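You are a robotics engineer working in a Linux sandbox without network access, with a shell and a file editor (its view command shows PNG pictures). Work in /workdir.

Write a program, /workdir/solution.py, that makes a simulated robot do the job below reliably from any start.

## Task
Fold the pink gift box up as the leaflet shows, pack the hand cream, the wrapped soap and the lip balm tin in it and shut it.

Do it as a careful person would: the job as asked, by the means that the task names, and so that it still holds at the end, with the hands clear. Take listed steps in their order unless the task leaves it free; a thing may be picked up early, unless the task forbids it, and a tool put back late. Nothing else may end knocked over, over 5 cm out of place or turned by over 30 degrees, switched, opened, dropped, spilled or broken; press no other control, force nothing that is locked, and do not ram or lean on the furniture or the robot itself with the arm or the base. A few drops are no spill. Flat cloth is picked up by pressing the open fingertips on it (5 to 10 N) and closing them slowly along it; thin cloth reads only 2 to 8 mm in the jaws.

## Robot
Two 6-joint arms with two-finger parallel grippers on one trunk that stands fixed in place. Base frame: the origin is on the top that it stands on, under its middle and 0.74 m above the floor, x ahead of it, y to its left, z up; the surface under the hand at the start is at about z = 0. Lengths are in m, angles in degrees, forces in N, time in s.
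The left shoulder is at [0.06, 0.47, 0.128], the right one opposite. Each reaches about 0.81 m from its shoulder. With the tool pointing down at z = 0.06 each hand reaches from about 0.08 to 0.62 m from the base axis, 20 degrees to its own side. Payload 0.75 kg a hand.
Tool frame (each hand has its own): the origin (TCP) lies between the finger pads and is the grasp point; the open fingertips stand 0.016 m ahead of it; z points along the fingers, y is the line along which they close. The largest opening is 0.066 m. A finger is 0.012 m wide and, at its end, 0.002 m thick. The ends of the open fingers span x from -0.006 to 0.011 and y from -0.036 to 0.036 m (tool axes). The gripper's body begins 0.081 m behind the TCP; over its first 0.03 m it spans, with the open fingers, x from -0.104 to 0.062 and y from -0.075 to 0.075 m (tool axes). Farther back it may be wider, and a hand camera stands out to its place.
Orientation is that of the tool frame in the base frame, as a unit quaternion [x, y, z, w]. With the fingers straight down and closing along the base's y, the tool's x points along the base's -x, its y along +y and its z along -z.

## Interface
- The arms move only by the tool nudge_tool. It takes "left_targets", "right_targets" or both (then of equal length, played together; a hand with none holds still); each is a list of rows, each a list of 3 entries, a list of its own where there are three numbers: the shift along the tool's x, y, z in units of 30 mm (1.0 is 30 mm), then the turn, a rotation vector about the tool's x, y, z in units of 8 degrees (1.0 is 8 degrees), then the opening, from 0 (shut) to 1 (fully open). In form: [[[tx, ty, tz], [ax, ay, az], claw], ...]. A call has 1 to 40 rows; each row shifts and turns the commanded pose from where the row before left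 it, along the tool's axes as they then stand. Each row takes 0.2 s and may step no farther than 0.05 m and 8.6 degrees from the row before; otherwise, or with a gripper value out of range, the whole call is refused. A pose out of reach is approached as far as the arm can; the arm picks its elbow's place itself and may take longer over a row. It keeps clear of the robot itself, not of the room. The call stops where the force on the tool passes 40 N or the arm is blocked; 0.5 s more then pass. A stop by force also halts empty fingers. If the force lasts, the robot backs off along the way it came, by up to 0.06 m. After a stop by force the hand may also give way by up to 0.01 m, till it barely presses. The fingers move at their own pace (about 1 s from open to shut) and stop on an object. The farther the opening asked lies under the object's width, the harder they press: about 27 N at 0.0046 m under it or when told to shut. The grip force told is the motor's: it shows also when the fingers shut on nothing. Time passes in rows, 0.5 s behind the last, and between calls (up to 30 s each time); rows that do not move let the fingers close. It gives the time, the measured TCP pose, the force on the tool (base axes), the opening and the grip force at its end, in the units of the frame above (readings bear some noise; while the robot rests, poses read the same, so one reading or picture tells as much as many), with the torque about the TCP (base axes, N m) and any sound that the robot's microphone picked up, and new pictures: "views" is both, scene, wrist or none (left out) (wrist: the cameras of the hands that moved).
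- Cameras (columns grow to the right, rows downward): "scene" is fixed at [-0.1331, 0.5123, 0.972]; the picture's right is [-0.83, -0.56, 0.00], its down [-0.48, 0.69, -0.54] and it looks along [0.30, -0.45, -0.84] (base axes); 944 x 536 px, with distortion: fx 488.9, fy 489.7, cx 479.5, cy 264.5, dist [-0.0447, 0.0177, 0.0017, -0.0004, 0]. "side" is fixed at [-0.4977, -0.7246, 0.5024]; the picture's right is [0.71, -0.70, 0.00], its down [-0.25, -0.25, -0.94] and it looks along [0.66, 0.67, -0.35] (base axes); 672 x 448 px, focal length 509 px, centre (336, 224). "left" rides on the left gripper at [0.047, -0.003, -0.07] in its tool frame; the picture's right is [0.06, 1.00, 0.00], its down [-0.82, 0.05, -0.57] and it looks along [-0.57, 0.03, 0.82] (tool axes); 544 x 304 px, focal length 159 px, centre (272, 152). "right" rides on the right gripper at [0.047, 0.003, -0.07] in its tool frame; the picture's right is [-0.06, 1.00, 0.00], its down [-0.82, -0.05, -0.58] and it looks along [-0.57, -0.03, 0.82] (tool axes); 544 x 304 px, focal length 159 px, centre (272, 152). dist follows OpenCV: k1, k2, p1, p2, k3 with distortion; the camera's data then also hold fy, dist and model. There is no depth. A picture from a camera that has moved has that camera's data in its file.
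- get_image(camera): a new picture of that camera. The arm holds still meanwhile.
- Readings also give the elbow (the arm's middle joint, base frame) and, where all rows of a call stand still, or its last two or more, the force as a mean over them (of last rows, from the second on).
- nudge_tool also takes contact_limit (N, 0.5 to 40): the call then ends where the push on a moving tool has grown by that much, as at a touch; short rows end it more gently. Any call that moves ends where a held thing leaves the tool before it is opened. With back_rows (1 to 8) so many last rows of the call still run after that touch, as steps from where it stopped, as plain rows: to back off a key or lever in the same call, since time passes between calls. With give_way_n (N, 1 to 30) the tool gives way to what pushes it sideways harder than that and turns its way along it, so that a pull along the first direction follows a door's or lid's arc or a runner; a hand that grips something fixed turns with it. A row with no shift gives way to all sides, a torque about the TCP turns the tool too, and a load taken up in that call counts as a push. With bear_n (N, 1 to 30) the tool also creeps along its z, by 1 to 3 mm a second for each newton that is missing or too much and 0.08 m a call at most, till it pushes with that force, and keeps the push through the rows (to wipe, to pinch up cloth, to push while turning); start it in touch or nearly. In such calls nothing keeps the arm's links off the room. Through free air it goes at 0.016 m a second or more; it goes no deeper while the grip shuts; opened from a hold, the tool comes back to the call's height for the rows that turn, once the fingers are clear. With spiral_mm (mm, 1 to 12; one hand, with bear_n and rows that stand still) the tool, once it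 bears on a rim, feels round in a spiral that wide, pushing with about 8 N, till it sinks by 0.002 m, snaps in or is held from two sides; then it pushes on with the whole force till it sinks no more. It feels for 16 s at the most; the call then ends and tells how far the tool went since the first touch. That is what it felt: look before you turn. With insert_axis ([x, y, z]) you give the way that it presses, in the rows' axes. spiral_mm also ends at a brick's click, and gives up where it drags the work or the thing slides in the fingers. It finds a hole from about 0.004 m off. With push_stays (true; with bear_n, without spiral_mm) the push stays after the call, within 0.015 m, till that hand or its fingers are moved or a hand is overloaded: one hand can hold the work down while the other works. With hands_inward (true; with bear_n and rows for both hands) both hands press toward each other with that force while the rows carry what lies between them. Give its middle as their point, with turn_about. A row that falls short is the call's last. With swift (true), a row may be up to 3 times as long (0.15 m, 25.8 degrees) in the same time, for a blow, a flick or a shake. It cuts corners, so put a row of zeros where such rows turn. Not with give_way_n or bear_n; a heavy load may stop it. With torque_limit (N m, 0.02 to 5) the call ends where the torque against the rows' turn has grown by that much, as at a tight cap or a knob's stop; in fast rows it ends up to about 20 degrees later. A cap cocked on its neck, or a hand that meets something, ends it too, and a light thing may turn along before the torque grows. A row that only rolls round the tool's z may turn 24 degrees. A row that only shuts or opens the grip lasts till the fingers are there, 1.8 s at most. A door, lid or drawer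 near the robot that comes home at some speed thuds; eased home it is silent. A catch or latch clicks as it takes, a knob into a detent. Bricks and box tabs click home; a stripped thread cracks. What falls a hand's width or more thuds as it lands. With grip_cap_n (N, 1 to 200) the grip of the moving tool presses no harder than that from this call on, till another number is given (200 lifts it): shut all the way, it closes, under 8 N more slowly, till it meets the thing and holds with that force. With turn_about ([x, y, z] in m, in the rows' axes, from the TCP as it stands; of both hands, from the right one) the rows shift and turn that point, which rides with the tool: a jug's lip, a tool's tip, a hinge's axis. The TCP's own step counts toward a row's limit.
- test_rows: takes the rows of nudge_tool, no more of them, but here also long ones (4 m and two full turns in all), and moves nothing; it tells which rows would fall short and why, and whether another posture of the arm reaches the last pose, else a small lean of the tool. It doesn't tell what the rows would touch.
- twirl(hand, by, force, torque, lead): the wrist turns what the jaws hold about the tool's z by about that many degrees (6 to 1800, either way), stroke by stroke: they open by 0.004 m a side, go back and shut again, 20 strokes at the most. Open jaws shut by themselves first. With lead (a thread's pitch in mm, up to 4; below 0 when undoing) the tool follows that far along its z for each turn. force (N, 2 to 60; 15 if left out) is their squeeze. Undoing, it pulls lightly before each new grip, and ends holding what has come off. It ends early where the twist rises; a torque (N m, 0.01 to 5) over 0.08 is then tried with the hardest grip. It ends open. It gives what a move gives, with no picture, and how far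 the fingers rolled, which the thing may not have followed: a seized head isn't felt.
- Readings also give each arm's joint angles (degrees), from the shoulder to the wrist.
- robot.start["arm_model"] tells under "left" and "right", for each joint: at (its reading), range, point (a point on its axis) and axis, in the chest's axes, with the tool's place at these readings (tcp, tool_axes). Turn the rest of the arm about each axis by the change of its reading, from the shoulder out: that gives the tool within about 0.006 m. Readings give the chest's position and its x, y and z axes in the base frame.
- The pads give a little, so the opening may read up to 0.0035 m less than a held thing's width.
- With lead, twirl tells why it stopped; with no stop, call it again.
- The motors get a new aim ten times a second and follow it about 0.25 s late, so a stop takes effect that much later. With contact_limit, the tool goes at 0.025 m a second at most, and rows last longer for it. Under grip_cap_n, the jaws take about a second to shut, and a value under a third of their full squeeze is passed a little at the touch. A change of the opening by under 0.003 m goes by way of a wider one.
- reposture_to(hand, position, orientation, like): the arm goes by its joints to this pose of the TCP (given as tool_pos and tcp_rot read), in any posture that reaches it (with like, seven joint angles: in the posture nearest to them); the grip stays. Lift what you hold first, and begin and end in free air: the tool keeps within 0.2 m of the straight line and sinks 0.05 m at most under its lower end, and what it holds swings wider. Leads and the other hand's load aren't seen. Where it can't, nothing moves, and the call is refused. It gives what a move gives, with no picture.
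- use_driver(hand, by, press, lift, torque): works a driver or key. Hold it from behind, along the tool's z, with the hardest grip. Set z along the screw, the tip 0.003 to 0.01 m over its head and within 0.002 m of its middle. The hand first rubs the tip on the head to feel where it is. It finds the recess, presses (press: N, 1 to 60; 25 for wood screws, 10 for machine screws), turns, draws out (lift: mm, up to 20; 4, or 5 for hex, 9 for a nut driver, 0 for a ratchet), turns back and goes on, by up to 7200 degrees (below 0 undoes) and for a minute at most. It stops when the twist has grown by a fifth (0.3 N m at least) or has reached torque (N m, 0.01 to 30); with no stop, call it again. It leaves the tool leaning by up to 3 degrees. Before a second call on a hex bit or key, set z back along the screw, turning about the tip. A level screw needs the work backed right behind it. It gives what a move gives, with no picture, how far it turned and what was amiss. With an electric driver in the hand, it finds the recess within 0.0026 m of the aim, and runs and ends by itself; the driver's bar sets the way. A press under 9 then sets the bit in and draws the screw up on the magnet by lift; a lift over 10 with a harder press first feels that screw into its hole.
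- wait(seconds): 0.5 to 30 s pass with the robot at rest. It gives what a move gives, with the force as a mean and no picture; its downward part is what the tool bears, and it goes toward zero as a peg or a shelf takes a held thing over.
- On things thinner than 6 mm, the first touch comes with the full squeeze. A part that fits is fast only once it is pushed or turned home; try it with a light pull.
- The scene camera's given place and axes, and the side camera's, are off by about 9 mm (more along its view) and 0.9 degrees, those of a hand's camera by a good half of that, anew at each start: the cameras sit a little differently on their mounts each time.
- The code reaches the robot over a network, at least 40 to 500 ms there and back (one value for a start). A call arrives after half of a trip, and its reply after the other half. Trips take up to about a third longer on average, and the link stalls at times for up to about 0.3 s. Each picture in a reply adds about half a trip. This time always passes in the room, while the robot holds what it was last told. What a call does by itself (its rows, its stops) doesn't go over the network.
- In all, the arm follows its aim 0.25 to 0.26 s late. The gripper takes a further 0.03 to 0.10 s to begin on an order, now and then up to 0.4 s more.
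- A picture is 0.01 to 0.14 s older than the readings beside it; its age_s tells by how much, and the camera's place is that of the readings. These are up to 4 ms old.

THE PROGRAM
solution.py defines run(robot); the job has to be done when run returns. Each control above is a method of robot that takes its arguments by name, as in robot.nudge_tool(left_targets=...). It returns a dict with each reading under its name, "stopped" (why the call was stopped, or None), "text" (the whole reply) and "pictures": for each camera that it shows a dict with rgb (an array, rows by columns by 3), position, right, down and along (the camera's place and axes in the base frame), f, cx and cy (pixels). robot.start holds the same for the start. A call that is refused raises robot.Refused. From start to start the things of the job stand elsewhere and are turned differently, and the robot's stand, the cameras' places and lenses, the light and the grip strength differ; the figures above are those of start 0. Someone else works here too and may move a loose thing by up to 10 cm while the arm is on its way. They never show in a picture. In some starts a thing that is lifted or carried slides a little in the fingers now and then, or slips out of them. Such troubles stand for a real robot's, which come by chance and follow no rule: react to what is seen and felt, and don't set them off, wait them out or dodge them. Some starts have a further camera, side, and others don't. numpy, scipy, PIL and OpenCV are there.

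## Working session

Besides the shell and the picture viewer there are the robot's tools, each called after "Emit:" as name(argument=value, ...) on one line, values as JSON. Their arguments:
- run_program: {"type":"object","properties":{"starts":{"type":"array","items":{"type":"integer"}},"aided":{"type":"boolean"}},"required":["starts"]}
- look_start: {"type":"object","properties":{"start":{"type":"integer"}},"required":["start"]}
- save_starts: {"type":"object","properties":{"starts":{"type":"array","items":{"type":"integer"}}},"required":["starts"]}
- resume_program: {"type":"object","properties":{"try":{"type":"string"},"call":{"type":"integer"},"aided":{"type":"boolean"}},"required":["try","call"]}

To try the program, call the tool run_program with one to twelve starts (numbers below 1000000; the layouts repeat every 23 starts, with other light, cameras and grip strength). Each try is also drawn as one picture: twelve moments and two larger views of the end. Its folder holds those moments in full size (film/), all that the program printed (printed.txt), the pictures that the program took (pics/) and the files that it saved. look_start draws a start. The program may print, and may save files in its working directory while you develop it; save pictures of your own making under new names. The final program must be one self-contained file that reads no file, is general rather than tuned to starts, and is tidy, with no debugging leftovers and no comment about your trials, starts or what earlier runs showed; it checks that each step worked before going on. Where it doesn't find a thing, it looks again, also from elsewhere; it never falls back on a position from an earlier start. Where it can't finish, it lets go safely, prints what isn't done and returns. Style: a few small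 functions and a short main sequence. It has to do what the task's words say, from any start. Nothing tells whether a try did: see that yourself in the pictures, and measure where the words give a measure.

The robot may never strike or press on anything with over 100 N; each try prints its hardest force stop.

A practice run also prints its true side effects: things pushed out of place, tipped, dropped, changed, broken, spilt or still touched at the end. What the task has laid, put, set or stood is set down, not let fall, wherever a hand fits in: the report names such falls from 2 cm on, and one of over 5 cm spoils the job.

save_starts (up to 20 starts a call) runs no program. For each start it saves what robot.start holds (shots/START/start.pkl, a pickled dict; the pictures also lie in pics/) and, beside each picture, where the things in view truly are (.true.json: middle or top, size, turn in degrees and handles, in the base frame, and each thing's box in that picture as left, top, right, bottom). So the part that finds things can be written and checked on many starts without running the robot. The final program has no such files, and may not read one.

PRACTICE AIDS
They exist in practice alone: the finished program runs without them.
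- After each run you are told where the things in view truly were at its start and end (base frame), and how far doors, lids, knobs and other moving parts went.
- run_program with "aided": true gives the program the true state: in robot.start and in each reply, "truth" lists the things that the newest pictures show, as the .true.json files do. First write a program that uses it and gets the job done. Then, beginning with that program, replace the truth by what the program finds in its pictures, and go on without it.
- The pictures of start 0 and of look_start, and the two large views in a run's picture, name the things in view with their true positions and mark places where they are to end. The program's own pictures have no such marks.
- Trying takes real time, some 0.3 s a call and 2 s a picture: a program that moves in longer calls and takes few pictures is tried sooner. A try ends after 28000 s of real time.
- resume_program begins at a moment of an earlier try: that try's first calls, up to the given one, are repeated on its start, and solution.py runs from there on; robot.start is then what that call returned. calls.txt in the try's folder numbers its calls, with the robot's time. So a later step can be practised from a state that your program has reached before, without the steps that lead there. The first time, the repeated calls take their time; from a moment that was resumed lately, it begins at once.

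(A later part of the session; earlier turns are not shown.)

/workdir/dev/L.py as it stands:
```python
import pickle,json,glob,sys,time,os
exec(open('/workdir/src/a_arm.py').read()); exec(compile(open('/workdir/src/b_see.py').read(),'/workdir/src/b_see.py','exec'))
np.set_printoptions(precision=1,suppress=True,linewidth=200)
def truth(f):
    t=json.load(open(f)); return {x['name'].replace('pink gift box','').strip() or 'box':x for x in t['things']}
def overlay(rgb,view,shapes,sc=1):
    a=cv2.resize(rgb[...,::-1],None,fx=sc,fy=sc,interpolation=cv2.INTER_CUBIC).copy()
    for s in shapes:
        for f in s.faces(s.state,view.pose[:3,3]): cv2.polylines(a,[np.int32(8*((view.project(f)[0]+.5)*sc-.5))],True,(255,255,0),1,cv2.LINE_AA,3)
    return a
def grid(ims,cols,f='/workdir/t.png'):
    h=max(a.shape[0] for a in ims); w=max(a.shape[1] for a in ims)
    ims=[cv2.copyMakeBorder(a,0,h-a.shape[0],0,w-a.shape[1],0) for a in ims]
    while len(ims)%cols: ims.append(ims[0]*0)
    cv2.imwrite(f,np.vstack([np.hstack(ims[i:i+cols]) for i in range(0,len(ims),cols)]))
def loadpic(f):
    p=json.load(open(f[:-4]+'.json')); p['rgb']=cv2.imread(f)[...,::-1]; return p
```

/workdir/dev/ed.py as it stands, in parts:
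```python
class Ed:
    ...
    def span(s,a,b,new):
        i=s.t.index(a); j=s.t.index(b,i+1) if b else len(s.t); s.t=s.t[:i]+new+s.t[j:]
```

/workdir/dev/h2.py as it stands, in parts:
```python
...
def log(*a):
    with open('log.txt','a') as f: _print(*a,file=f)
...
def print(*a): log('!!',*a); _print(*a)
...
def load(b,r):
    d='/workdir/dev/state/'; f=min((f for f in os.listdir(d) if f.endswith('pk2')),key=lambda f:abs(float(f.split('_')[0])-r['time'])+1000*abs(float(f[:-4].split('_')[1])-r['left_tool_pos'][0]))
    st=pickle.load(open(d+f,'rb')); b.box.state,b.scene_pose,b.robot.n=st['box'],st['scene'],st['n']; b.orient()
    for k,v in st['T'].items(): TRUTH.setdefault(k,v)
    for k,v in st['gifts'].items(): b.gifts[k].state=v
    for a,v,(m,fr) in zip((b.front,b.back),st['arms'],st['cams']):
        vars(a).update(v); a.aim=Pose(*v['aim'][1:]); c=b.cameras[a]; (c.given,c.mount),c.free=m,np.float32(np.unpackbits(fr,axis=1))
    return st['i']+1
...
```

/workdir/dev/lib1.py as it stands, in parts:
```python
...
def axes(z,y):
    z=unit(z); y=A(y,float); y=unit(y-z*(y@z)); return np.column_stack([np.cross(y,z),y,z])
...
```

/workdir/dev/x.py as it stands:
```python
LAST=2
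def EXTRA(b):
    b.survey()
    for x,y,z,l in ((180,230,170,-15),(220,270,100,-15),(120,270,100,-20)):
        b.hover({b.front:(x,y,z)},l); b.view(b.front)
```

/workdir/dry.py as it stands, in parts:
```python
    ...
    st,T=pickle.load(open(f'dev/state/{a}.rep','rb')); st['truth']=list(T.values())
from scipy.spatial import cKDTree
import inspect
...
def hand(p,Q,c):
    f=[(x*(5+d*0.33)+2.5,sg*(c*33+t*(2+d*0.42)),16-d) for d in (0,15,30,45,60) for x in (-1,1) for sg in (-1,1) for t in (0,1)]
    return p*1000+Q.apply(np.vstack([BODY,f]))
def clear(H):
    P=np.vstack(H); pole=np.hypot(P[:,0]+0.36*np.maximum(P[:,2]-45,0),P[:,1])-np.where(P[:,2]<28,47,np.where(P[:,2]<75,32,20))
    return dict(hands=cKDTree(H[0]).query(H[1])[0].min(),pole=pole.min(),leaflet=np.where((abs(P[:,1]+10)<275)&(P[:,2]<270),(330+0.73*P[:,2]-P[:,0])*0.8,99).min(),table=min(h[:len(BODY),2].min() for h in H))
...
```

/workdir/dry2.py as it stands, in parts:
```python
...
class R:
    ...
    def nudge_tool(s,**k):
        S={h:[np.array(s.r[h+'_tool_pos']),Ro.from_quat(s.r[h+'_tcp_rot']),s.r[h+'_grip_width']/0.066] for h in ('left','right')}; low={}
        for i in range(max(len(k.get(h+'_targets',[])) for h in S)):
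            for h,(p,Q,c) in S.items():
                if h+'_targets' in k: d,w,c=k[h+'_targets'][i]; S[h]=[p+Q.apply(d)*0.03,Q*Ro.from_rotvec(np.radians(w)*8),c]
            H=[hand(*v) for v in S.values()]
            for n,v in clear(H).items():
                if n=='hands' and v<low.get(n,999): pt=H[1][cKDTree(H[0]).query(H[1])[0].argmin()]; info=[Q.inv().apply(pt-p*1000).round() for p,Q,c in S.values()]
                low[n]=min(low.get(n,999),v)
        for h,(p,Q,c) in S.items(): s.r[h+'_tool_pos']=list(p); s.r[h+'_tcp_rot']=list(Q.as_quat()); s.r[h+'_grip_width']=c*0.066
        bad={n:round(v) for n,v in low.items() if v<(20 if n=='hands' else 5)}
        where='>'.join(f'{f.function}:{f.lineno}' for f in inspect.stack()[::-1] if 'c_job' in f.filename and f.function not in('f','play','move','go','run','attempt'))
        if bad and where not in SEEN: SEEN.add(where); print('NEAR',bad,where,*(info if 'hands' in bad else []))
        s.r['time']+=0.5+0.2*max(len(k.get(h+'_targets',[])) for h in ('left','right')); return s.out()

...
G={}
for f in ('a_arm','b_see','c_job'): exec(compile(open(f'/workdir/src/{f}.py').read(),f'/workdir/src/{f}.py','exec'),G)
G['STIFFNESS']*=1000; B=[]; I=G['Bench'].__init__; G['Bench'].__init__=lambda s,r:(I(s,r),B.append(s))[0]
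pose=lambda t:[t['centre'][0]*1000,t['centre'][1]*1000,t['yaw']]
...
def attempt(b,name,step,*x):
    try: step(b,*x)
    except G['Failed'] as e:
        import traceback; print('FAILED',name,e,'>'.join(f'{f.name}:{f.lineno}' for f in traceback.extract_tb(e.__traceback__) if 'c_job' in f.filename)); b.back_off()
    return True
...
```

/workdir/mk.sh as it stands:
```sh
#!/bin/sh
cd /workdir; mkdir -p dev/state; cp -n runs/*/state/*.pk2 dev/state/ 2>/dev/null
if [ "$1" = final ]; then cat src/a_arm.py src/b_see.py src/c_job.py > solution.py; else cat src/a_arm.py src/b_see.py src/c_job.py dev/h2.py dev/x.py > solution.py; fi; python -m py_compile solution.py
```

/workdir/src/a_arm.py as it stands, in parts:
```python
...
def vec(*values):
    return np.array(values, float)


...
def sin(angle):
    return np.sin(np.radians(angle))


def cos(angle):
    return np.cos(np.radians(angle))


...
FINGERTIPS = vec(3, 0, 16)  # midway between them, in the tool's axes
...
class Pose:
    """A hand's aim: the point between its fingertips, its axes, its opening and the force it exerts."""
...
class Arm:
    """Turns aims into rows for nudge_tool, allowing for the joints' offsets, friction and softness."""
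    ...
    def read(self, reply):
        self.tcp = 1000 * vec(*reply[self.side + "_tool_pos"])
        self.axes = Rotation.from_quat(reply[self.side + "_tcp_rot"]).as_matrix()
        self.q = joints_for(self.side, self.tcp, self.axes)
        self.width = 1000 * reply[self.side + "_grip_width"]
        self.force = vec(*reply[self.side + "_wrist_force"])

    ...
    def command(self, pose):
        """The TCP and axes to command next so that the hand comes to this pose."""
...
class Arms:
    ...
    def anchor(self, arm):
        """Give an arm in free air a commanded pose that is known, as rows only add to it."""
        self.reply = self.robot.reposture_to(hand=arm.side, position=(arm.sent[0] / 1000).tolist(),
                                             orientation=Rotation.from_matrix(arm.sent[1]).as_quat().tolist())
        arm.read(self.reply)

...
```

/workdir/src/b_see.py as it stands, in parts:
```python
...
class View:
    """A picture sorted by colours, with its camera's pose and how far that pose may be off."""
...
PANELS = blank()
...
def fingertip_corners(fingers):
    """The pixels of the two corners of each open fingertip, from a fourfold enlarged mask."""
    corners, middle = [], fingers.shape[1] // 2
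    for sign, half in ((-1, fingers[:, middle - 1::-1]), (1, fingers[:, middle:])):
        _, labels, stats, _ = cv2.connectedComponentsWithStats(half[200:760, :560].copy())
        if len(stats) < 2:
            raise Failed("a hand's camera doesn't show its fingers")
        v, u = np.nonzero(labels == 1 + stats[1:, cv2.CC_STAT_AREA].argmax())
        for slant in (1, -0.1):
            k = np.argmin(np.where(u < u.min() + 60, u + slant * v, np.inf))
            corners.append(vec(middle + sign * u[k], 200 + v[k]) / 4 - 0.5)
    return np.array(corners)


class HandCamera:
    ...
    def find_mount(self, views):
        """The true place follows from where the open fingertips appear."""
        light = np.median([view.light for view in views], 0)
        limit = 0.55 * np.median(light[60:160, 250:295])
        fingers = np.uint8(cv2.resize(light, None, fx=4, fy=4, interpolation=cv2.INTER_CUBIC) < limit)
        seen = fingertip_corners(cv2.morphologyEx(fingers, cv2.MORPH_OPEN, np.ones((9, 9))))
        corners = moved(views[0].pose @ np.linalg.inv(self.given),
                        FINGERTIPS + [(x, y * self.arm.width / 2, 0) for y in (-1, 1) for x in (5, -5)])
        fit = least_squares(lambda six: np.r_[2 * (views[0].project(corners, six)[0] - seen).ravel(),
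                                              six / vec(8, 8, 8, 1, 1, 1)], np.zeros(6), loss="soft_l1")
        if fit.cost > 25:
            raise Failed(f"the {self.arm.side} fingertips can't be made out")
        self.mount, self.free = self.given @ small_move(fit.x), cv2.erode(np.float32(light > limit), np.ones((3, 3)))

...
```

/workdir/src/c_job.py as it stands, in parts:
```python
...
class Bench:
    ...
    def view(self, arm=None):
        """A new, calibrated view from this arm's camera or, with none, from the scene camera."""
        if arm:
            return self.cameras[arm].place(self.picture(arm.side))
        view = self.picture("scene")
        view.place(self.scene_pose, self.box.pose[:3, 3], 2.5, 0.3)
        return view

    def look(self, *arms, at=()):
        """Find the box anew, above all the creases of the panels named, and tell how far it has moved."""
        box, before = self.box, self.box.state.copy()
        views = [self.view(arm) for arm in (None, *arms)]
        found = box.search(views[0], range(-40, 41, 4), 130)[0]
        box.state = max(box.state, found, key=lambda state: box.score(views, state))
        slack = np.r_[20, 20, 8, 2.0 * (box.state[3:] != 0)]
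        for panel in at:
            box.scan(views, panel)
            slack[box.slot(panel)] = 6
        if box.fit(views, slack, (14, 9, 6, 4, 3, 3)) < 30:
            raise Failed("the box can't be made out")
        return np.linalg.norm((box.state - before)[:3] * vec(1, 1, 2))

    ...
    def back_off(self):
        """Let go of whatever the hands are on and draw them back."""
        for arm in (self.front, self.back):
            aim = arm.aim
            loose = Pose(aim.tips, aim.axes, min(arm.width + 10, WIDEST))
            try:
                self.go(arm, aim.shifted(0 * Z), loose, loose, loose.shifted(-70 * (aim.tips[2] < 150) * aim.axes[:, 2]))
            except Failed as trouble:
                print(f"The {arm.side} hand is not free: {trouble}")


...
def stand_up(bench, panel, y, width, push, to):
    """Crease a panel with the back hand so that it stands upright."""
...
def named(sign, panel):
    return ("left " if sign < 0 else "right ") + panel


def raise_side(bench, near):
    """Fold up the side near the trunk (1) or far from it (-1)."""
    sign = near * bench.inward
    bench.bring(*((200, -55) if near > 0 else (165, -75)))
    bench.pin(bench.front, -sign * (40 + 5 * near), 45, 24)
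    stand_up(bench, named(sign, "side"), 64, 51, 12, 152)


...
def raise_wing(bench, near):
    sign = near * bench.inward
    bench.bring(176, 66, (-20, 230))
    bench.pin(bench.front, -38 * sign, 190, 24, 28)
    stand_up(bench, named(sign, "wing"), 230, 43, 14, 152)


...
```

Emit:
run_program(starts=[5,8,11,18], aided=true)

```text
start 5: the program crashed; ended at 134 s after 92 calls; force stops 0; side effects: none; picture: runs/063_start5/film.png
truly, at the start (base frame, m): pink gift box middle [0.166, -0.078, 0.002], turned -175.0 degrees; hand cream middle [0.233, 0.257, 0.019], turned -99.0 degrees; pink gift box inside top [0.166, -0.079, 0.003], turned -175.0 degrees; wrapped soap middle [0.16, 0.268, 0.019], turned -99.0 degrees; lip balm tin middle [0.085, 0.28, 0.019], turned -99.0 degrees; pink gift box left front ear middle [0.264, 0.043, 0.002], turned to -0.0 degrees (shut 90.0, open 0.0); pink gift box left side middle [0.273, -0.069, 0.002], turned to -0.0 degrees (shut 90.0, open 0.0); gift box leaflet middle [0.501, 0.029, 0.133], turned -83.0 degrees; pink gift box front wall middle [0.157, 0.034, 0.002], turned to -0.0 degrees (shut 90.0, open 0.0); pink gift box wall top middle [0.155, 0.063, 0.002], turned to -0.0 degrees (shut 90.0, open 0.0); pink gift box inner wall middle [0.153, 0.091, 0.002], turned to -0.0 degrees (shut 90.0, open 0.0); pink gift box left back ear middle [0.282, -0.181, 0.002], turned to 0.0 degrees (shut 90.0, open 0.0); pink gift box back wall middle [0.175, -0.19, 0.002], turned to -0.0 degrees (shut 90.0, open 0.0); pink gift box right front ear middle [0.05, 0.026, 0.002], turned to -0.0 degrees (shut 90.0, open 0.0); pink gift box right side middle [0.059, -0.086, 0.002], turned to -0.0 degrees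 (shut 90.0, open 0.0); gift goods board middle [0.158, 0.268, 0.005], turned -99.0 degrees
truly, at the end (base frame, m): pink gift box middle [0.166, -0.078, 0.002], turned -175.0 degrees; hand cream middle [0.233, 0.257, 0.019], turned -99.0 degrees; pink gift box inside top [0.166, -0.079, 0.003], turned -175.0 degrees; wrapped soap middle [0.16, 0.268, 0.019], turned -99.0 degrees; lip balm tin middle [0.085, 0.28, 0.019], turned -99.0 degrees; pink gift box inner wall middle [0.153, 0.091, 0.002], turned to -0.0 degrees (shut 90.0, open 0.0); pink gift box lid middle [0.183, -0.296, 0.002], turned to 0.0 degrees (shut 90.0, open 0.0); pink gift box wall top middle [0.155, 0.063, 0.002], turned to -0.0 degrees (shut 90.0, open 0.0); pink gift box front wall middle [0.157, 0.034, 0.002], turned to -0.0 degrees (shut 90.0, open 0.0); pink gift box left front ear middle [0.264, 0.043, 0.002], turned to -0.0 degrees (shut 90.0, open 0.0); pink gift box right lid wing middle [0.087, -0.307, 0.002], turned to 0.0 degrees (shut 90.0, open 0.0); pink gift box left lid wing middle [0.28, -0.292, 0.002], turned to 0.0 degrees (shut 90.0, open 0.0); pink gift box back wall middle [0.175, -0.19, 0.002], turned to -0.0 degrees (shut 90.0, open 0.0); pink gift box lid flap middle [0.192, -0.398, 0.002], turned to 0.0 degrees (shut 90.0, open 0.0); pink gift box right front ear middle [0.05, 0.026, 0.002], turned to -0.0 degrees (shut 90.0, open 0.0); pink gift box right back ear middle [0.068, -0.198, 0.002], turned to 0.0 degrees (shut 90.0, open 0.0)
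truly, parts that move: pink gift box left front ear turns from 90 (shut) to 0 (open) degrees: -0 at the start, -0 to -0 on the way, -0 at the end; pink gift box left side turns from 90 (shut) to 0 (open) degrees: -0 at the start, -0 to -0 on the way, -0 at the end; pink gift box front wall turns from 90 (shut) to 0 (open) degrees: -0 at the start, -0 to -0 on the way, -0 at the end; pink gift box wall top turns from 90 (shut) to 0 (open) degrees: -0 at the start, -0 to -0 on the way, -0 at the end; pink gift box inner wall turns from 90 (shut) to 0 (open) degrees: -0 at the start, -0 to -0 on the way, -0 at the end; pink gift box left back ear turns from 90 (shut) to 0 (open) degrees: 0 at the start, 0 to 0 on the way, 0 at the end; pink gift box back wall turns from 90 (shut) to 0 (open) degrees: -0 at the start, -0 to -0 on the way, -0 at the end; pink gift box right front ear turns from 90 (shut) to 0 (open) degrees: -0 at the start, -0 to -0 on the way, -0 at the end
Trying to find the box: the right fingertips can't be made out
Trying to find the box: the right fingertips can't be made out
Trying to find the box: the right fingertips can't be made out
Trying to find the box: the right fingertips can't be made out
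Traceback (most recent call last):
ValueError: not enough values to unpack (expected 2, got 0)

During handling of the above exception, another exception occurred:

Traceback (most recent call last):
  File "solution.py", line 1073, in run
    EXTRA(b)
    ~~~~~^^^
  File "solution.py", line 1078, in EXTRA
    b.survey()
    ~~~~~~~~^^
  File "solution.py", line 671, in survey
    self.look(self.front, self.back, at=panels)
    ~~~~~~~~~^^^^^^^^^^^^^^^^^^^^^^^^^^^^^^^^^^
  File "solution.py", line 1042, in spy_look
    try: return _look(s,*a,**k)
                ~~~~~^^^^^^^^^^
  File "solution.py", line 656, in look
    views = [self.view(arm) for arm in (None, *arms)]
             ~~~~~~~~~^^^^^
  File "solution.py", line 650, in view
    view.place(self.scene_pose, self.box.pose[:3, 3], 2.5, 0.3)
    ~~~~~~~~~~^^^^^^^^^^^^^^^^^^^^^^^^^^^^^^^^^^^^^^^^^^^^^^^^^
  File "solution.py", line 292, in place
    self.pose, self.pivot, self.slack = pose, moved(np.linalg.inv(pose), pivot), np.repeat(vec(shift, turn), 3)
                                                    ~~~~~~~~~~~~~^^^^^^
numpy.linalg.LinAlgError: 0-dimensional array given. Array must be at least two-dimensional

start 8: the program ran to its end; ended at 127 s after 58 calls; force stops 0; side effects: none; picture: runs/063_start8/film.png
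truly, at the start (base frame, m): pink gift box middle [0.159, -0.063, 0.002], turned -169.0 degrees; hand cream middle [0.231, 0.315, 0.019], turned -74.0 degrees; pink gift box inside top [0.159, -0.064, 0.003], turned -169.0 degrees; wrapped soap middle [0.161, 0.295, 0.019], turned -74.0 degrees; lip balm tin middle [0.088, 0.274, 0.019], turned -74.0 degrees; pink gift box lid flap middle [0.22, -0.379, 0.002], turned to 0.0 degrees (shut 90.0, open 0.0); pink gift box left lid wing middle [0.296, -0.263, 0.002], turned to 0.0 degrees (shut 90.0, open 0.0); pink gift box lid middle [0.2, -0.278, 0.002], turned to 0.0 degrees (shut 90.0, open 0.0); gift goods board middle [0.159, 0.294, 0.005], turned -74.0 degrees; pink gift box right lid wing middle [0.106, -0.3, 0.002], turned to 0.0 degrees (shut 90.0, open 0.0); pink gift box left back ear middle [0.285, -0.152, 0.002], turned to 0.0 degrees (shut 90.0, open 0.0); pink gift box left front ear middle [0.243, 0.068, 0.002], turned to -0.0 degrees (shut 90.0, open 0.0); pink gift box back wall middle [0.18, -0.173, 0.002], turned to -0.0 degrees (shut 90.0, open 0.0); pink gift box inner wall middle [0.127, 0.104, 0.002], turned to -0.0 degrees (shut 90.0, open 0.0); gift box leaflet middle [0.505, 0.035, 0.133], turned -94.0 degrees; pink gift box wall top middle [0.133, 0.076, 0.002], turned to -0.0 degrees (shut 90.0, open 0.0)
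truly, at the end (base frame, m): pink gift box middle [0.161, -0.07, 0.002], turned -179.0 degrees; hand cream middle [0.231, 0.315, 0.019], turned -74.0 degrees; pink gift box inside top [0.161, -0.071, 0.003], turned -179.0 degrees; wrapped soap middle [0.161, 0.295, 0.019], turned -74.0 degrees; lip balm tin middle [0.088, 0.274, 0.019], turned -74.0 degrees; gift goods board middle [0.159, 0.294, 0.005], turned -74.0 degrees; pink gift box lid middle [0.165, -0.289, 0.002], turned to -0.2 degrees (shut 90.0, open 0.0); pink gift box inner wall middle [0.157, 0.1, 0.002], turned to -0.0 degrees (shut 90.0, open 0.0); pink gift box left lid wing middle [0.262, -0.29, 0.002], turned to 0.2 degrees (shut 90.0, open 0.0); pink gift box lid flap middle [0.167, -0.391, 0.002], turned to 0.3 degrees (shut 90.0, open 0.0); pink gift box left back ear middle [0.255, -0.178, 0.027], turned to -21.2 degrees (shut 90.0, open 0.0); pink gift box right lid wing middle [0.068, -0.294, 0.002], turned to 0.2 degrees (shut 90.0, open 0.0); pink gift box back wall middle [0.163, -0.182, 0.002], turned to 0.1 degrees (shut 90.0, open 0.0); pink gift box wall top middle [0.158, 0.071, 0.002], turned to 0.5 degrees (shut 90.0, open 0.0); pink gift box right back ear middle [0.056, -0.184, 0.002], turned to 0.2 degrees (shut 90.0, open 0.0); pink gift box front wall middle [0.158, 0.043, 0.002], turned to -0.0 degrees (shut 90.0, open 0.0)
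truly, parts that move: pink gift box lid flap turns from 90 (shut) to 0 (open) degrees: 0 at the start, 0 to 0.4 on the way, 0.3 at the end; pink gift box left lid wing turns from 90 (shut) to 0 (open) degrees: 0 at the start, 0 to 0.2 on the way, 0.2 at the end; pink gift box lid turns from 90 (shut) to 0 (open) degrees: 0 at the start, -0.2 to 0 on the way, -0.2 at the end; pink gift box right lid wing turns from 90 (shut) to 0 (open) degrees: 0 at the start, 0 to 0.3 on the way, 0.2 at the end; pink gift box left back ear turns from 90 (shut) to 0 (open) degrees: 0 at the start, -42.7 to 0.1 on the way, -21.2 at the end; pink gift box left front ear turns from 90 (shut) to 0 (open) degrees: -0 at the start, -42.7 to -0 on the way, -21.2 at the end; pink gift box back wall turns from 90 (shut) to 0 (open) degrees: -0 at the start, -0 to 0.2 on the way, 0.1 at the end; pink gift box inner wall turns from 90 (shut) to 0 (open) degrees: -0 at the start, -0 to -0 on the way, -0 at the end

start 11: the program ran to its end; ended at 154 s after 66 calls; force stops 0; side effects: none; picture: runs/063_start11/film.png
truly, at the start (base frame, m): pink gift box middle [0.218, -0.044, 0.002], turned 31.0 degrees; hand cream middle [0.043, -0.266, 0.019], turned 75.0 degrees; pink gift box inside top [0.217, -0.042, 0.003], turned 31.0 degrees; wrapped soap middle [0.114, -0.284, 0.019], turned 75.0 degrees; lip balm tin middle [0.187, -0.303, 0.019], turned 75.0 degrees; gift goods board middle [0.116, -0.285, 0.005], turned 75.0 degrees; pink gift box inner wall middle [0.304, -0.19, 0.002], turned to -0.0 degrees (shut 90.0, open 0.0); pink gift box left front ear middle [0.183, -0.195, 0.002], turned to -0.0 degrees (shut 90.0, open 0.0); pink gift box wall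 top middle [0.289, -0.165, 0.002], turned to -0.0 degrees (shut 90.0, open 0.0); pink gift box front wall middle [0.275, -0.14, 0.002], turned to -0.0 degrees (shut 90.0, open 0.0); pink gift box right lid wing middle [0.188, 0.197, 0.002], turned to 0.0 degrees (shut 90.0, open 0.0); pink gift box right back ear middle [0.253, 0.107, 0.002], turned to 0.0 degrees (shut 90.0, open 0.0); pink gift box right front ear middle [0.367, -0.086, 0.002], turned to -0.0 degrees (shut 90.0, open 0.0); pink gift box left side middle [0.125, -0.098, 0.002], turned to -0.0 degrees (shut 90.0, open 0.0)
truly, at the end (base frame, m): pink gift box middle [0.167, 0.07, 0.002], turned 1.0 degrees; hand cream middle [0.043, -0.266, 0.019], turned 75.0 degrees; pink gift box inside top [0.167, 0.072, 0.003], turned 1.0 degrees; wrapped soap middle [0.114, -0.284, 0.019], turned 75.0 degrees; lip balm tin middle [0.187, -0.303, 0.019], turned 75.0 degrees; gift goods board middle [0.116, -0.285, 0.005], turned 75.0 degrees; pink gift box lid middle [0.162, 0.29, 0.002], turned to -0.2 degrees (shut 90.0, open 0.0); pink gift box right lid wing middle [0.258, 0.295, 0.002], turned to 0.4 degrees (shut 90.0, open 0.0); pink gift box inner wall middle [0.171, -0.099, 0.002], turned to -0.0 degrees (shut 90.0, open 0.0); pink gift box right back ear middle [0.257, 0.182, 0.027], turned to -23.9 degrees (shut 90.0, open 0.0); pink gift box lid flap middle [0.159, 0.392, 0.002], turned to 0.3 degrees (shut 90.0, open 0.0); pink gift box back wall middle [0.164, 0.183, 0.002], turned to 0.1 degrees (shut 90.0, open 0.0); pink gift box left lid wing middle [0.065, 0.29, 0.002], turned to 0.3 degrees (shut 90.0, open 0.0); pink gift box wall top middle [0.17, -0.071, 0.002], turned to 0.4 degrees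 (shut 90.0, open 0.0); pink gift box left back ear middle [0.057, 0.179, 0.002], turned to 0.3 degrees (shut 90.0, open 0.0); pink gift box front wall middle [0.17, -0.042, 0.002], turned to -0.0 degrees (shut 90.0, open 0.0)
truly, parts that move: pink gift box inner wall turns from 90 (shut) to 0 (open) degrees: -0 at the start, -0 to -0 on the way, -0 at the end; pink gift box left front ear turns from 90 (shut) to 0 (open) degrees: -0 at the start, -0 to 0.1 on the way, 0.1 at the end; pink gift box wall top turns from 90 (shut) to 0 (open) degrees: -0 at the start, -0 to 0.5 on the way, 0.4 at the end; pink gift box front wall turns from 90 (shut) to 0 (open) degrees: -0 at the start, -0 to 0.1 on the way, -0 at the end; pink gift box right lid wing turns from 90 (shut) to 0 (open) degrees: 0 at the start, 0 to 0.5 on the way, 0.4 at the end; pink gift box right back ear turns from 90 (shut) to 0 (open) degrees: 0 at the start, -47.6 to 0 on the way, -23.9 at the end; pink gift box right front ear turns from 90 (shut) to 0 (open) degrees: -0 at the start, -47.7 to 0.1 on the way, -23.9 at the end; pink gift box left side turns from 90 (shut) to 0 (open) degrees: -0 at the start, -0 to 0.1 on the way, 0.1 at the end

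start 18: the program ran to its end; ended at 142 s after 80 calls; force stops 2, the hardest at 48 N; side effects: none; picture: runs/063_start18/film.png
truly, at the start (base frame, m): pink gift box middle [0.157, 0.016, 0.002], turned 12.0 degrees; hand cream middle [0.062, -0.272, 0.019], turned 74.0 degrees; pink gift box inside top [0.157, 0.018, 0.003], turned 12.0 degrees; wrapped soap middle [0.132, -0.292, 0.019], turned 74.0 degrees; lip balm tin middle [0.205, -0.313, 0.019], turned 74.0 degrees; pink gift box right side middle [0.262, 0.038, 0.002], turned to -0.0 degrees (shut 90.0, open 0.0); pink gift box right front ear middle [0.285, -0.072, 0.002], turned to -0.0 degrees (shut 90.0, open 0.0); pink gift box front wall middle [0.18, -0.094, 0.002], turned to -0.0 degrees (shut 90.0, open 0.0); pink gift box wall top middle [0.186, -0.122, 0.002], turned to -0.0 degrees (shut 90.0, open 0.0); pink gift box right back ear middle [0.239, 0.147, 0.002], turned to 0.0 degrees (shut 90.0, open 0.0); pink gift box inner wall middle [0.191, -0.15, 0.002], turned to -0.0 degrees (shut 90.0, open 0.0); pink gift box back wall middle [0.134, 0.126, 0.002], turned to -0.0 degrees (shut 90.0, open 0.0); pink gift box left side middle [0.052, -0.005, 0.002], turned to -0.0 degrees (shut 90.0, open 0.0); pink gift box left front ear middle [0.075, -0.115, 0.002], turned to -0.0 degrees (shut 90.0, open 0.0); gift goods board middle [0.134, -0.292, 0.005], turned 74.0 degrees; pink gift box right lid wing middle [0.207, 0.254, 0.002], turned to 0.0 degrees (shut 90.0, open 0.0)
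truly, at the end (base frame, m): pink gift box middle [0.163, 0.048, 0.002], turned 3.0 degrees; hand cream middle [0.062, -0.272, 0.019], turned 74.0 degrees; pink gift box inside top [0.163, 0.049, 0.003], turned 3.0 degrees; wrapped soap middle [0.132, -0.292, 0.019], turned 74.0 degrees; lip balm tin middle [0.205, -0.313, 0.019], turned 74.0 degrees; gift goods board middle [0.134, -0.292, 0.005], turned 74.0 degrees; pink gift box inner wall middle [0.172, -0.122, 0.002], turned to -0.0 degrees (shut 90.0, open 0.0); pink gift box lid middle [0.152, 0.267, 0.002], turned to 0.0 degrees (shut 90.0, open 0.0); pink gift box right lid wing middle [0.249, 0.275, 0.002], turned to 0.3 degrees (shut 90.0, open 0.0); pink gift box lid flap middle [0.147, 0.369, 0.002], turned to 0.0 degrees (shut 90.0, open 0.0); pink gift box wall top middle [0.17, -0.093, 0.002], turned to 1.3 degrees (shut 90.0, open 0.0); pink gift box left lid wing middle [0.055, 0.265, 0.002], turned to 0.2 degrees (shut 90.0, open 0.0); pink gift box left front ear middle [0.062, -0.07, 0.002], turned to 0.3 degrees (shut 90.0, open 0.0); pink gift box back wall middle [0.158, 0.16, 0.002], turned to -0.0 degrees (shut 90.0, open 0.0); pink gift box front wall middle [0.169, -0.065, 0.002], turned to -0.0 degrees (shut 90.0, open 0.0); pink gift box right back ear middle [0.264, 0.165, 0.002], turned to 0.2 degrees (shut 90.0, open 0.0)
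truly, parts that move: pink gift box right side turns from 90 (shut) to 0 (open) degrees: -0 at the start, -0 to 0.2 on the way, 0.2 at the end; pink gift box right front ear turns from 90 (shut) to 0 (open) degrees: -0 at the start, -0 to 0.3 on the way, 0.3 at the end; pink gift box front wall turns from 90 (shut) to 0 (open) degrees: -0 at the start, -0 to -0 on the way, -0 at the end; pink gift box wall top turns from 90 (shut) to 0 (open) degrees: -0 at the start, -0 to 1.3 on the way, 1.3 at the end; pink gift box right back ear turns from 90 (shut) to 0 (open) degrees: 0 at the start, 0 to 0.2 on the way, 0.2 at the end; pink gift box inner wall turns from 90 (shut) to 0 (open) degrees: -0 at the start, -0 to -0 on the way, -0 at the end; pink gift box back wall turns from 90 (shut) to 0 (open) degrees: -0 at the start, -0 to 0.1 on the way, -0 at the end; pink gift box left side turns from 90 (shut) to 0 (open) degrees: -0 at the start, -0 to 0.2 on the way, 0.2 at the end
Trying to fold up the far side: a pose was out of reach
Trying to fold up the far side: stopped in row 6 (right hand): the force on the tool passed its limit at 48 N (the readings are from after the stop); the commanded pose is now the measured one
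Trying to fold up the far side: a pose was out of reach
Trying to fold up the far side: stopped in row 7 (right hand): the force on the tool passed its limit at 43 N (the readings are from after the stop); the commanded pose is now the measured one
```

```bash
cd /workdir; cat > sm.sh <<'E'
#!/bin/sh
# summary of the last N runs
cd /workdir; for d in $(ls -d runs/* | tail -${1:-1}); do echo "== $d"; grep -v '^  \.' $d/log.txt | grep -v "${2:-zzzz}" | tr -s ' ' | cut -c1-200; done
E
chmod +x sm.sh; ./sm.sh 4
```

```text
== runs/063_start11
offsets [-1.3 -0.5 0. 1.9 2.5 2.5] [ 0. -0.2 -0.1 -0.3 0.7 -5.4] box [214.1 -43.1 30.4]
MARK find the box call 22 t 33.1 real 56
 look 26 2 err [-4.3 0.7 -0.6] 
 look 34 2 err [-2.3 1. -0.4] 
 look 41 2 err [-3. 0.6 -0.2] 
 look 45 1 err [-2.1 0.1 -0.3] 
 look 60 2 err [-2.9 1.1 0.3] RS 89/90 RFE 0/-24 RBE 0/-24
MARK fold up the far side call 60 t 141.3 real 273
== runs/063_start18
offsets [-2.4 -0.7 0.4 4.4 1.7 0.4] [ 0.1 0.1 -0.3 -0.5 -1. -1.5] box [160.1 17.6 11.1]
MARK find the box call 22 t 27.7 real 49
 look 26 2 err [ 2.8 1.5 -0.9] 
 look 33 2 err [ 3.7 0.8 -0.7] 
 > 35 right hand out of reach, approached as far as the arm can: row 10 (row 10: the arm would meet the robot's body; short by 0.007 m and 1.0 degrees)
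!! Trying to fold up the far side: a pose was out of reach
 look 41 2 err [ 2.8 0.8 -1. ] 
 > 44 stopped in row 6 (right hand): the force on the tool passed its limit at 48 N (the readings are from after the stop); the commanded pose is now the measured one
!! Trying to fold up the far side: stopped in row 6 (right hand): the force on the tool passed its limit at 48 N (the readings are from after the stop); the commanded pose is now the measured one
 look 50 2 err [ 3.3 0.7 -0.8] 
 look 57 2 err [ 3.9 1.1 -0.4] 
 > 59 right hand out of reach, approached as far as the arm can: row 10 (row 10: the arm would meet the robot's body; short by 0.005 m and 1.0 degrees)
!! Trying to fold up the far side: a pose was out of reach
 look 65 2 err [ 3.4 1.1 -0.9] 
 > 68 stopped in row 7 (right hand): the force on the tool passed its limit at 43 N (the readings are from after the stop); the commanded pose is now the measured one
!! Trying to fold up the far side: stopped in row 7 (right hand): the force on the tool passed its limit at 43 N (the readings are from after the stop); the commanded pose is now the measured one
GAVE UP fold up the far side
 look 74 2 err [ 3.6 0.7 -0.7] 
== runs/063_start5
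!! Trying to find the box: the right fingertips can't be made out
!! Trying to find the box: the right fingertips can't be made out
!! Trying to find the box: the right fingertips can't be made out
!! Trying to find the box: the right fingertips can't be made out
GAVE UP find the box
 look 92 2 err [ 3.3 -11.1 -0.9] 
== runs/063_start8
offsets [ 0.3 0.2 -0.5 -0. 0.2 -2.1] [ 0.4 0. -0.3 -1.8 -0.3 -1.3] box [163.3 -65. 190.9]
MARK find the box call 22 t 32.1 real 51
 look 26 2 err [ 4.2 -1.8 -0.1] 
 look 33 2 err [ 3.4 -2. -0.3] 
 look 37 1 err [ 3.7 -1.5 -0.3] 
 look 52 2 err [ 3. -2. 0.2] LS 88/89 LFE 0/-21 LBE 0/-21
MARK fold up the far side call 52 t 114.5 real 211
```

```bash
cd /workdir; grep -n "^  \. \(35\|42\|43\|44\) " runs/063_start18/log.txt | cut -c1-220; python - <<'E'
import sys; sys.path.insert(0,'dev')
from L import *
fs=sorted(glob.glob('runs/063_start5/pics/*right.png'))[1:7]; V=[View(loadpic(f)) for f in fs]
light=np.median([v.light for v in V],0); lim=0.55*np.median(light[60:160,250:295]); print(lim)
a=cv2.cvtColor(np.uint8(light),cv2.COLOR_GRAY2BGR); a[light<lim,2]=120
fingers = np.uint8(cv2.resize(light, None, fx=4, fy=4, interpolation=cv2.INTER_CUBIC) < lim)
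print(fingertip_corners(cv2.morphologyEx(fingers, cv2.MORPH_OPEN, np.ones((9, 9)))))
ims=[a]+[cv2.imread(f) for f in sorted(glob.glob('runs/063_start8/pics/*left.png'))[-3:]+sorted(glob.glob('runs/063_start18/pics/*right.png'))[-4:]]
s=cv2.imread(sorted(glob.glob('runs/063_start18/pics/*scene.png'))[-1]); ims.append(s[60:364,200:744])
grid(ims,3)
E
```

```text
39:  . 35 raise_side:828>pin:676>hold:640   F[-35  45   6] e[-2.  -0.   5.7] w0.0 f[ 1  9 20] 
49:  . 42 raise_side:827>bring:692>travel:625   F[   0 -110   25] e[ -3.6 -15.3 -16.5] w0.1 f[0 1 1] 
50:  . 43 raise_side:827>bring:692>travel:625   B[  0 170  25] e[ 1.4 -3.2  3.2] w0.0 f[1 0 2] 
51:  . 44 raise_side:827>bring:699   F[   0 -110   30] e[  2.  -36.5 -22.2] w0.2 f[ 0 -1  1] B[  0 170  30] e[ -5.5 -26.  -24.2] w0.0 f[-1  0 -2]  box[165, 53, 2, 3, 0]
87.61676
[[203.2 125. ]
 [207.8 140. ]
 [318.8 118.8]
 [321.5 187. ]]
```

View /workdir/t.png

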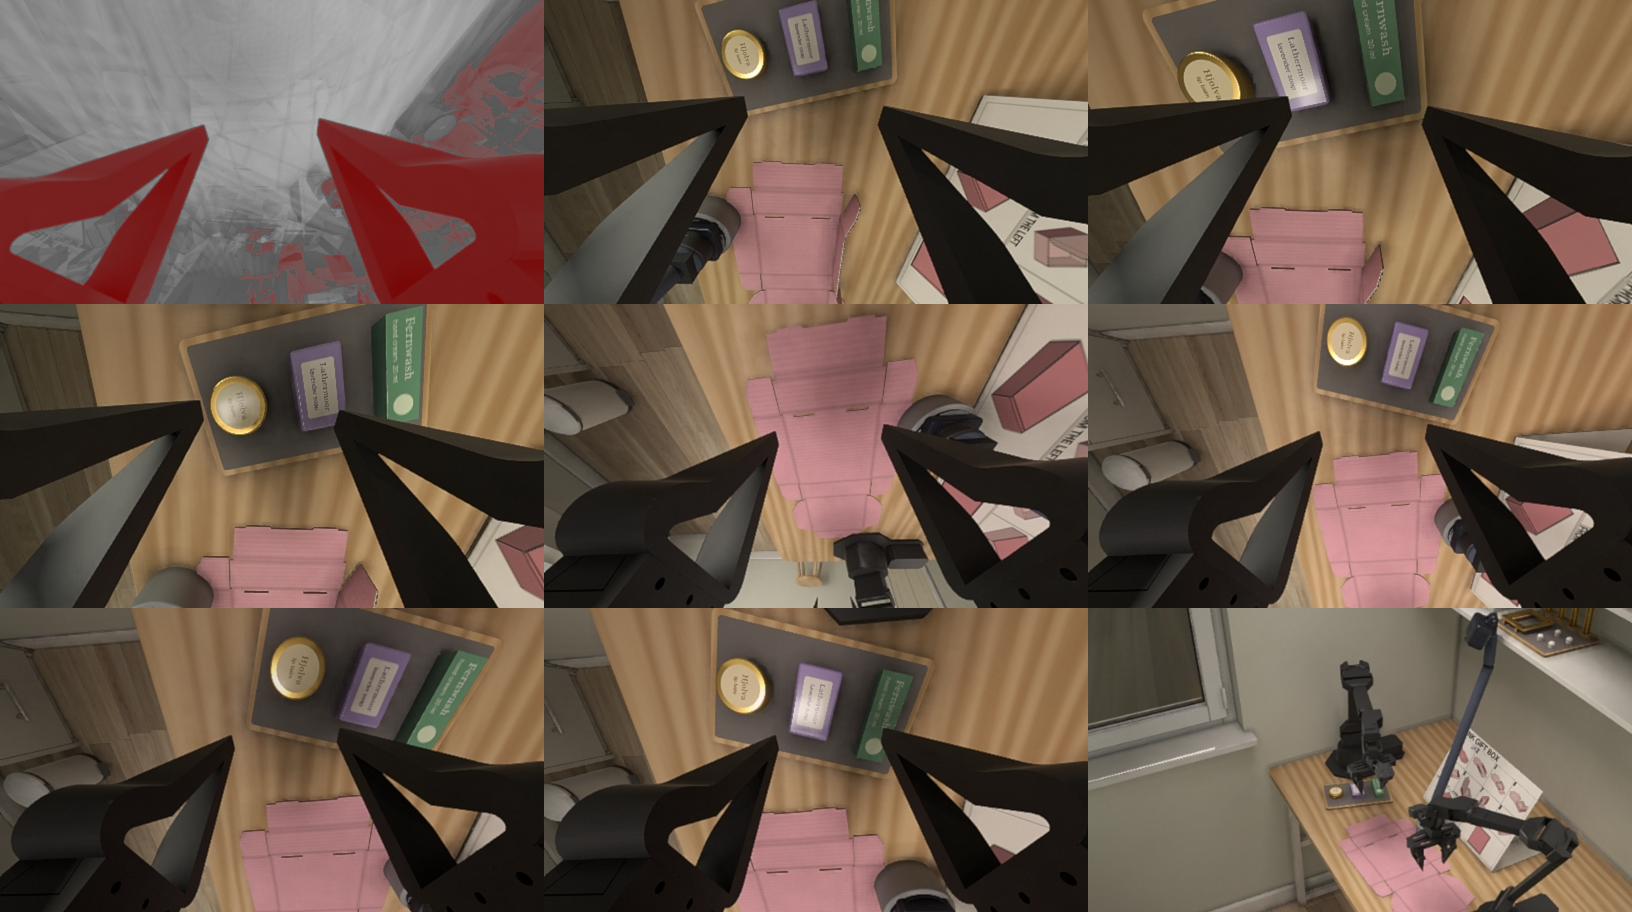

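```bash
cd /workdir; python - <<'E'
from dev.ed import Ed
with Ed('/workdir/src/b_see.py') as e:
    e.span("        for slant in (1","    return np.array(corners)",'''        upper = np.argmin(u + v)
        lower = np.argmin(np.where(v < v[upper] + 110, u - 0.1 * v, np.inf))
        corners += [vec(middle + sign * u[k], 200 + v[k]) / 4 - 0.5 for k in (upper, lower)]
''')
    e.sub("np.median([view.light for view in views], 0)","np.percentile([view.light for view in views], 70, 0)")
    e.sub("0.55 * np.median(light","0.52 * np.median(light")
E
grep -h "hold:640\|pry:7[0-9]*  \|bring:699" runs/063_start{8,11,18}/log.txt | tr -s ' ' | cut -c1-200; grep "^35\b\|^ *35 " runs/063_start18/calls.txt | cut -c1-300
cat > dev/t4.py <<'E'
from L import *
t=open('dry.py').read(); exec(t[t.index('from scipy.spatial import cKDTree'):t.index('class R')])
s=pickle.load(open('shots/18/start.pkl','rb'))
for off,c,yaw in (((-2.4,-0.7,0.4,4.4,1.7,0.4),(168,73),0),((-1.3,-0.5,0,1.9,2.5,2.5),(164,71),0.8)):
  a=Arm('right',s); a.offsets=vec(*off); z=vec(0,sin(35),-cos(35)); A=np.column_stack([np.cross(-X,z),-X,z])
  for f in (0,16,20,24):
    p,ax=a.command(Pose((c[0]-35,c[1]+45,6),A,0,-f*Z)); H=hand(p/1000,Rotation.from_matrix(ax),0); print(f,p,p+ax@FINGERTIPS,clear([H,H+500])['pole'])
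E
python dev/t4.py
```

```text
 . 29 raise_side:827>bring:699 F[ 0 -110 30] e[0.3 0.4 0.2] w0.0 f[ 0 -1 -2] B[ 0 170 30] e[-1.1 0.3 -0.2] w0.0 f[ 0 0 -2] box[162, -72, 2, -178, 0]
 . 35 raise_side:828>pin:676>hold:640 F[35 45 6] e[ 1.8 -0.5 3.2] w0.1 f[-1 12 25] 
 . 39 raise_side:829>stand_up:811>pry:777 B[-142 64 1] e[-0.3 1.7 1.8] w0.0 f[ 1 3 12] 
 . 29 raise_side:827>bring:699 F[ 0 -110 4] e[ 0.9 -1.3 2.1] w0.0 f[ 4 -6 10] B[ 0 170 4] e[-0.8 -0.1 2. ] w0.1 f[ 0 -4 7] box[178, 58, 2, 7, 0]
 . 30 raise_side:827>bring:699 F[ 0 -110 30] e[-0.1 -1. 0.6] w0.0 f[-1 0 -2] B[ 0 170 30] e[-0.1 -0.3 -0. ] w0.1 f[ 0 -1 -3] 
 . 37 raise_side:827>bring:699 F[ 0 -110 30] e[ 0. -1.6 0.5] w0.0 f[-1 -1 -3] B[ 0 170 30] e[ 0.1 0.3 -0.1] w0.0 f[ 0 1 -3] box[169, 74, 2, 1, 0]
 . 43 raise_side:828>pin:676>hold:640 F[-35 45 6] e[-1.1 -2.1 2.2] w0.0 f[ 2 11 22] 
 . 47 raise_side:829>stand_up:811>pry:777 B[142 64 1] e[-0.3 2.1 2.4] w0.0 f[ 0 3 14] 
 . 29 raise_side:827>bring:699 F[ 0 -110 30] e[ 1.7 -0.9 1.5] w0.0 f[ 0 -1 -2] B[ 0 170 30] e[-0.4 -1.3 1.1] w0.0 f[-1 0 -3] box[162, 70, 2, 2, 0]
 . 35 raise_side:828>pin:676>hold:640 F[-35 45 6] e[-2. -0. 5.7] w0.0 f[ 1 9 20] 
 . 44 raise_side:827>bring:699 F[ 0 -110 30] e[ 2. -36.5 -22.2] w0.2 f[ 0 -1 1] B[ 0 170 30] e[ -5.5 -26. -24.2] w0.0 f[-1 0 -2] box[165, 53, 2, 3, 0]
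 . 53 raise_side:827>bring:699 F[ 0 -110 30] e[1.9 3.8 7.9] w0.0 f[-1 0 -2] B[ 0 170 30] e[ 1.8 -2.9 6.4] w0.0 f[ 0 0 -3] box[163, 63, 2, 2, 0]
 . 59 raise_side:828>pin:676>hold:640 F[-35 45 6] e[-0. -0.9 5.8] w0.0 f[ 2 11 17] box[163, 61, 2, 2, 0]
 . 68 raise_side:827>bring:699 F[ 0 -110 30] e[ 2.8 -36.8 -22.2] w0.0 f[0 0 0] B[ 0 170 30] e[ -6. -30.3 -24.3] w0.0 f[-1 2 4] box[163, 48, 2, 3, 0]
35 59.9 s nudge_tool
0 [115.  123.6  27.3] [115.5 130.9  12.8] 38.89931993924975
16 [112.2 104.8  -2.3] [112.5 110.9 -17.4] 20.882239802551013
20 [111.7 101.4  -8. ] [111.9 107.2 -23.2] 17.93135813084566
24 [111.1  97.9 -13.7] [111.4 103.4 -29. ] 14.97035480025555
0 [119.6 121.4  28.8] [120.1 128.9  14.4] 41.18895636926939
16 [116.6 102.7  -0.7] [116.8 109.  -15.8] 23.69275541167182
20 [116.   99.3  -6.5] [116.2 105.3 -21.6] 20.80643536125161
24 [115.5  95.8 -12.1] [115.7 101.6 -27.3] 17.94401393804887
```

```bash
cd /workdir; python - <<'E'
from dev.ed import Ed
with Ed('/workdir/src/c_job.py') as e:
    e.sub("-sign * (40 + 5 * near), 45, 24","-sign * (25 + 20 * near), 32 + 10 * near, 24")
    e.sub("-38 * sign, 190, 24, 28","-sign * (23 + 15 * near), 188, 24, 28")
    e.sub('"wing"), 230,','"wing"), 240,')
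    e.sub('''aim.axes[:, 2]))
            except Failed as''','''aim.axes[:, 2]))
                self.arms.anchor(arm)
            except (Failed, self.robot.Refused) as''')
with Ed('/workdir/dry2.py') as e:
    e.sub("G['STIFFNESS']*=1000;","CMD='cmd' in sys.argv; G['STIFFNESS']*=1 if CMD else 1000; G['Arm'].settle=lambda s:0;")
    e.sub("if v<(20 if n=='hands' else 5)}","if (n=='pole' and v<25 if CMD else v<(20 if n=='hands' else 5))}")
    e.sub("    try: step(b,*x)\n","    if CMD and b.scene_pose is not None: b.arms.left.offsets=np.r_[3.5,0,0,0,0,0]; b.arms.right.offsets=np.r_[-3.5,0,0,0,0,0]\n    try: step(b,*x)\n")
with Ed('/workdir/src/c_job.py') as e:
    e.sub('''    stand_up(bench, named(sign, "side")''','''    for ear in ("front ear", "back ear"):
        bench.box[named(sign, ear)] = -15
    stand_up(bench, named(sign, "side")''')
    e.sub("2.0 * (box.state[3:] != 0)]",'[(box[panel] != 0) * (8 if "ear" in panel else 2) for panel in PANELS]]')
E
python dry2.py 5 fast; python dry2.py 5 cmd
```

```text
NEAR {'hands': 12} raise_wing:344>stand_up:253>pry:222>braced:62>together:57 [-107.   34.  -99.] [ -27.   75. -111.]
NEAR {'hands': 12} raise_wing:344>stand_up:253>pry:223>braced:62>together:57 [-107.   34.  -99.] [ -27.   75. -111.]
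NEAR {'hands': 18} raise_wing:344>stand_up:254>reach_behind:235 [-57.  78. -78.] [-40.  61. -81.]
NEAR {'hands': 18} raise_wing:344>stand_up:255>overfold:243>swing:239 [ -47.   92. -111.] [-65.  23. -85.]
NEAR {'hands': 17} raise_wing:344>stand_up:255>overfold:246 [ -91.   40. -110.] [-27.  75. -81.]
NEAR {'hands': 17} raise_wing:344>stand_up:257>survey:111>hover:75 [ -38.   92. -111.] [-104.   23.  -85.]
The box is folded, packed and shut.
dry ok 139 calls 405 s
NEAR {'pole': 20} raise_side:270>pin:117>hold:81
NEAR {'pole': 20} raise_side:273>stand_up:253>pry:218>travel:66
NEAR {'pole': 20} raise_side:273>stand_up:253>pry:219
NEAR {'pole': 20} raise_side:273>stand_up:253>pry:223>braced:62>together:57
NEAR {'pole': 20} raise_side:273>stand_up:254>reach_behind:234>travel:66
NEAR {'pole': 20} raise_side:273>stand_up:254>reach_behind:235
NEAR {'pole': 20} raise_side:273>stand_up:255>overfold:243>swing:239
NEAR {'pole': 20} raise_side:273>stand_up:255>overfold:244
NEAR {'pole': 20} raise_side:273>stand_up:255>overfold:246
NEAR {'pole': 20} turn_ears:301>turn_ear:289
The box is folded, packed and shut.
dry ok 139 calls 404 s
```

```bash
cd /workdir; sed -i 's/(23 + 15 \* near)/(26 + 12 * near)/' src/c_job.py; echo > dev/x.py; ./mk.sh
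```

```text
(no output)
```

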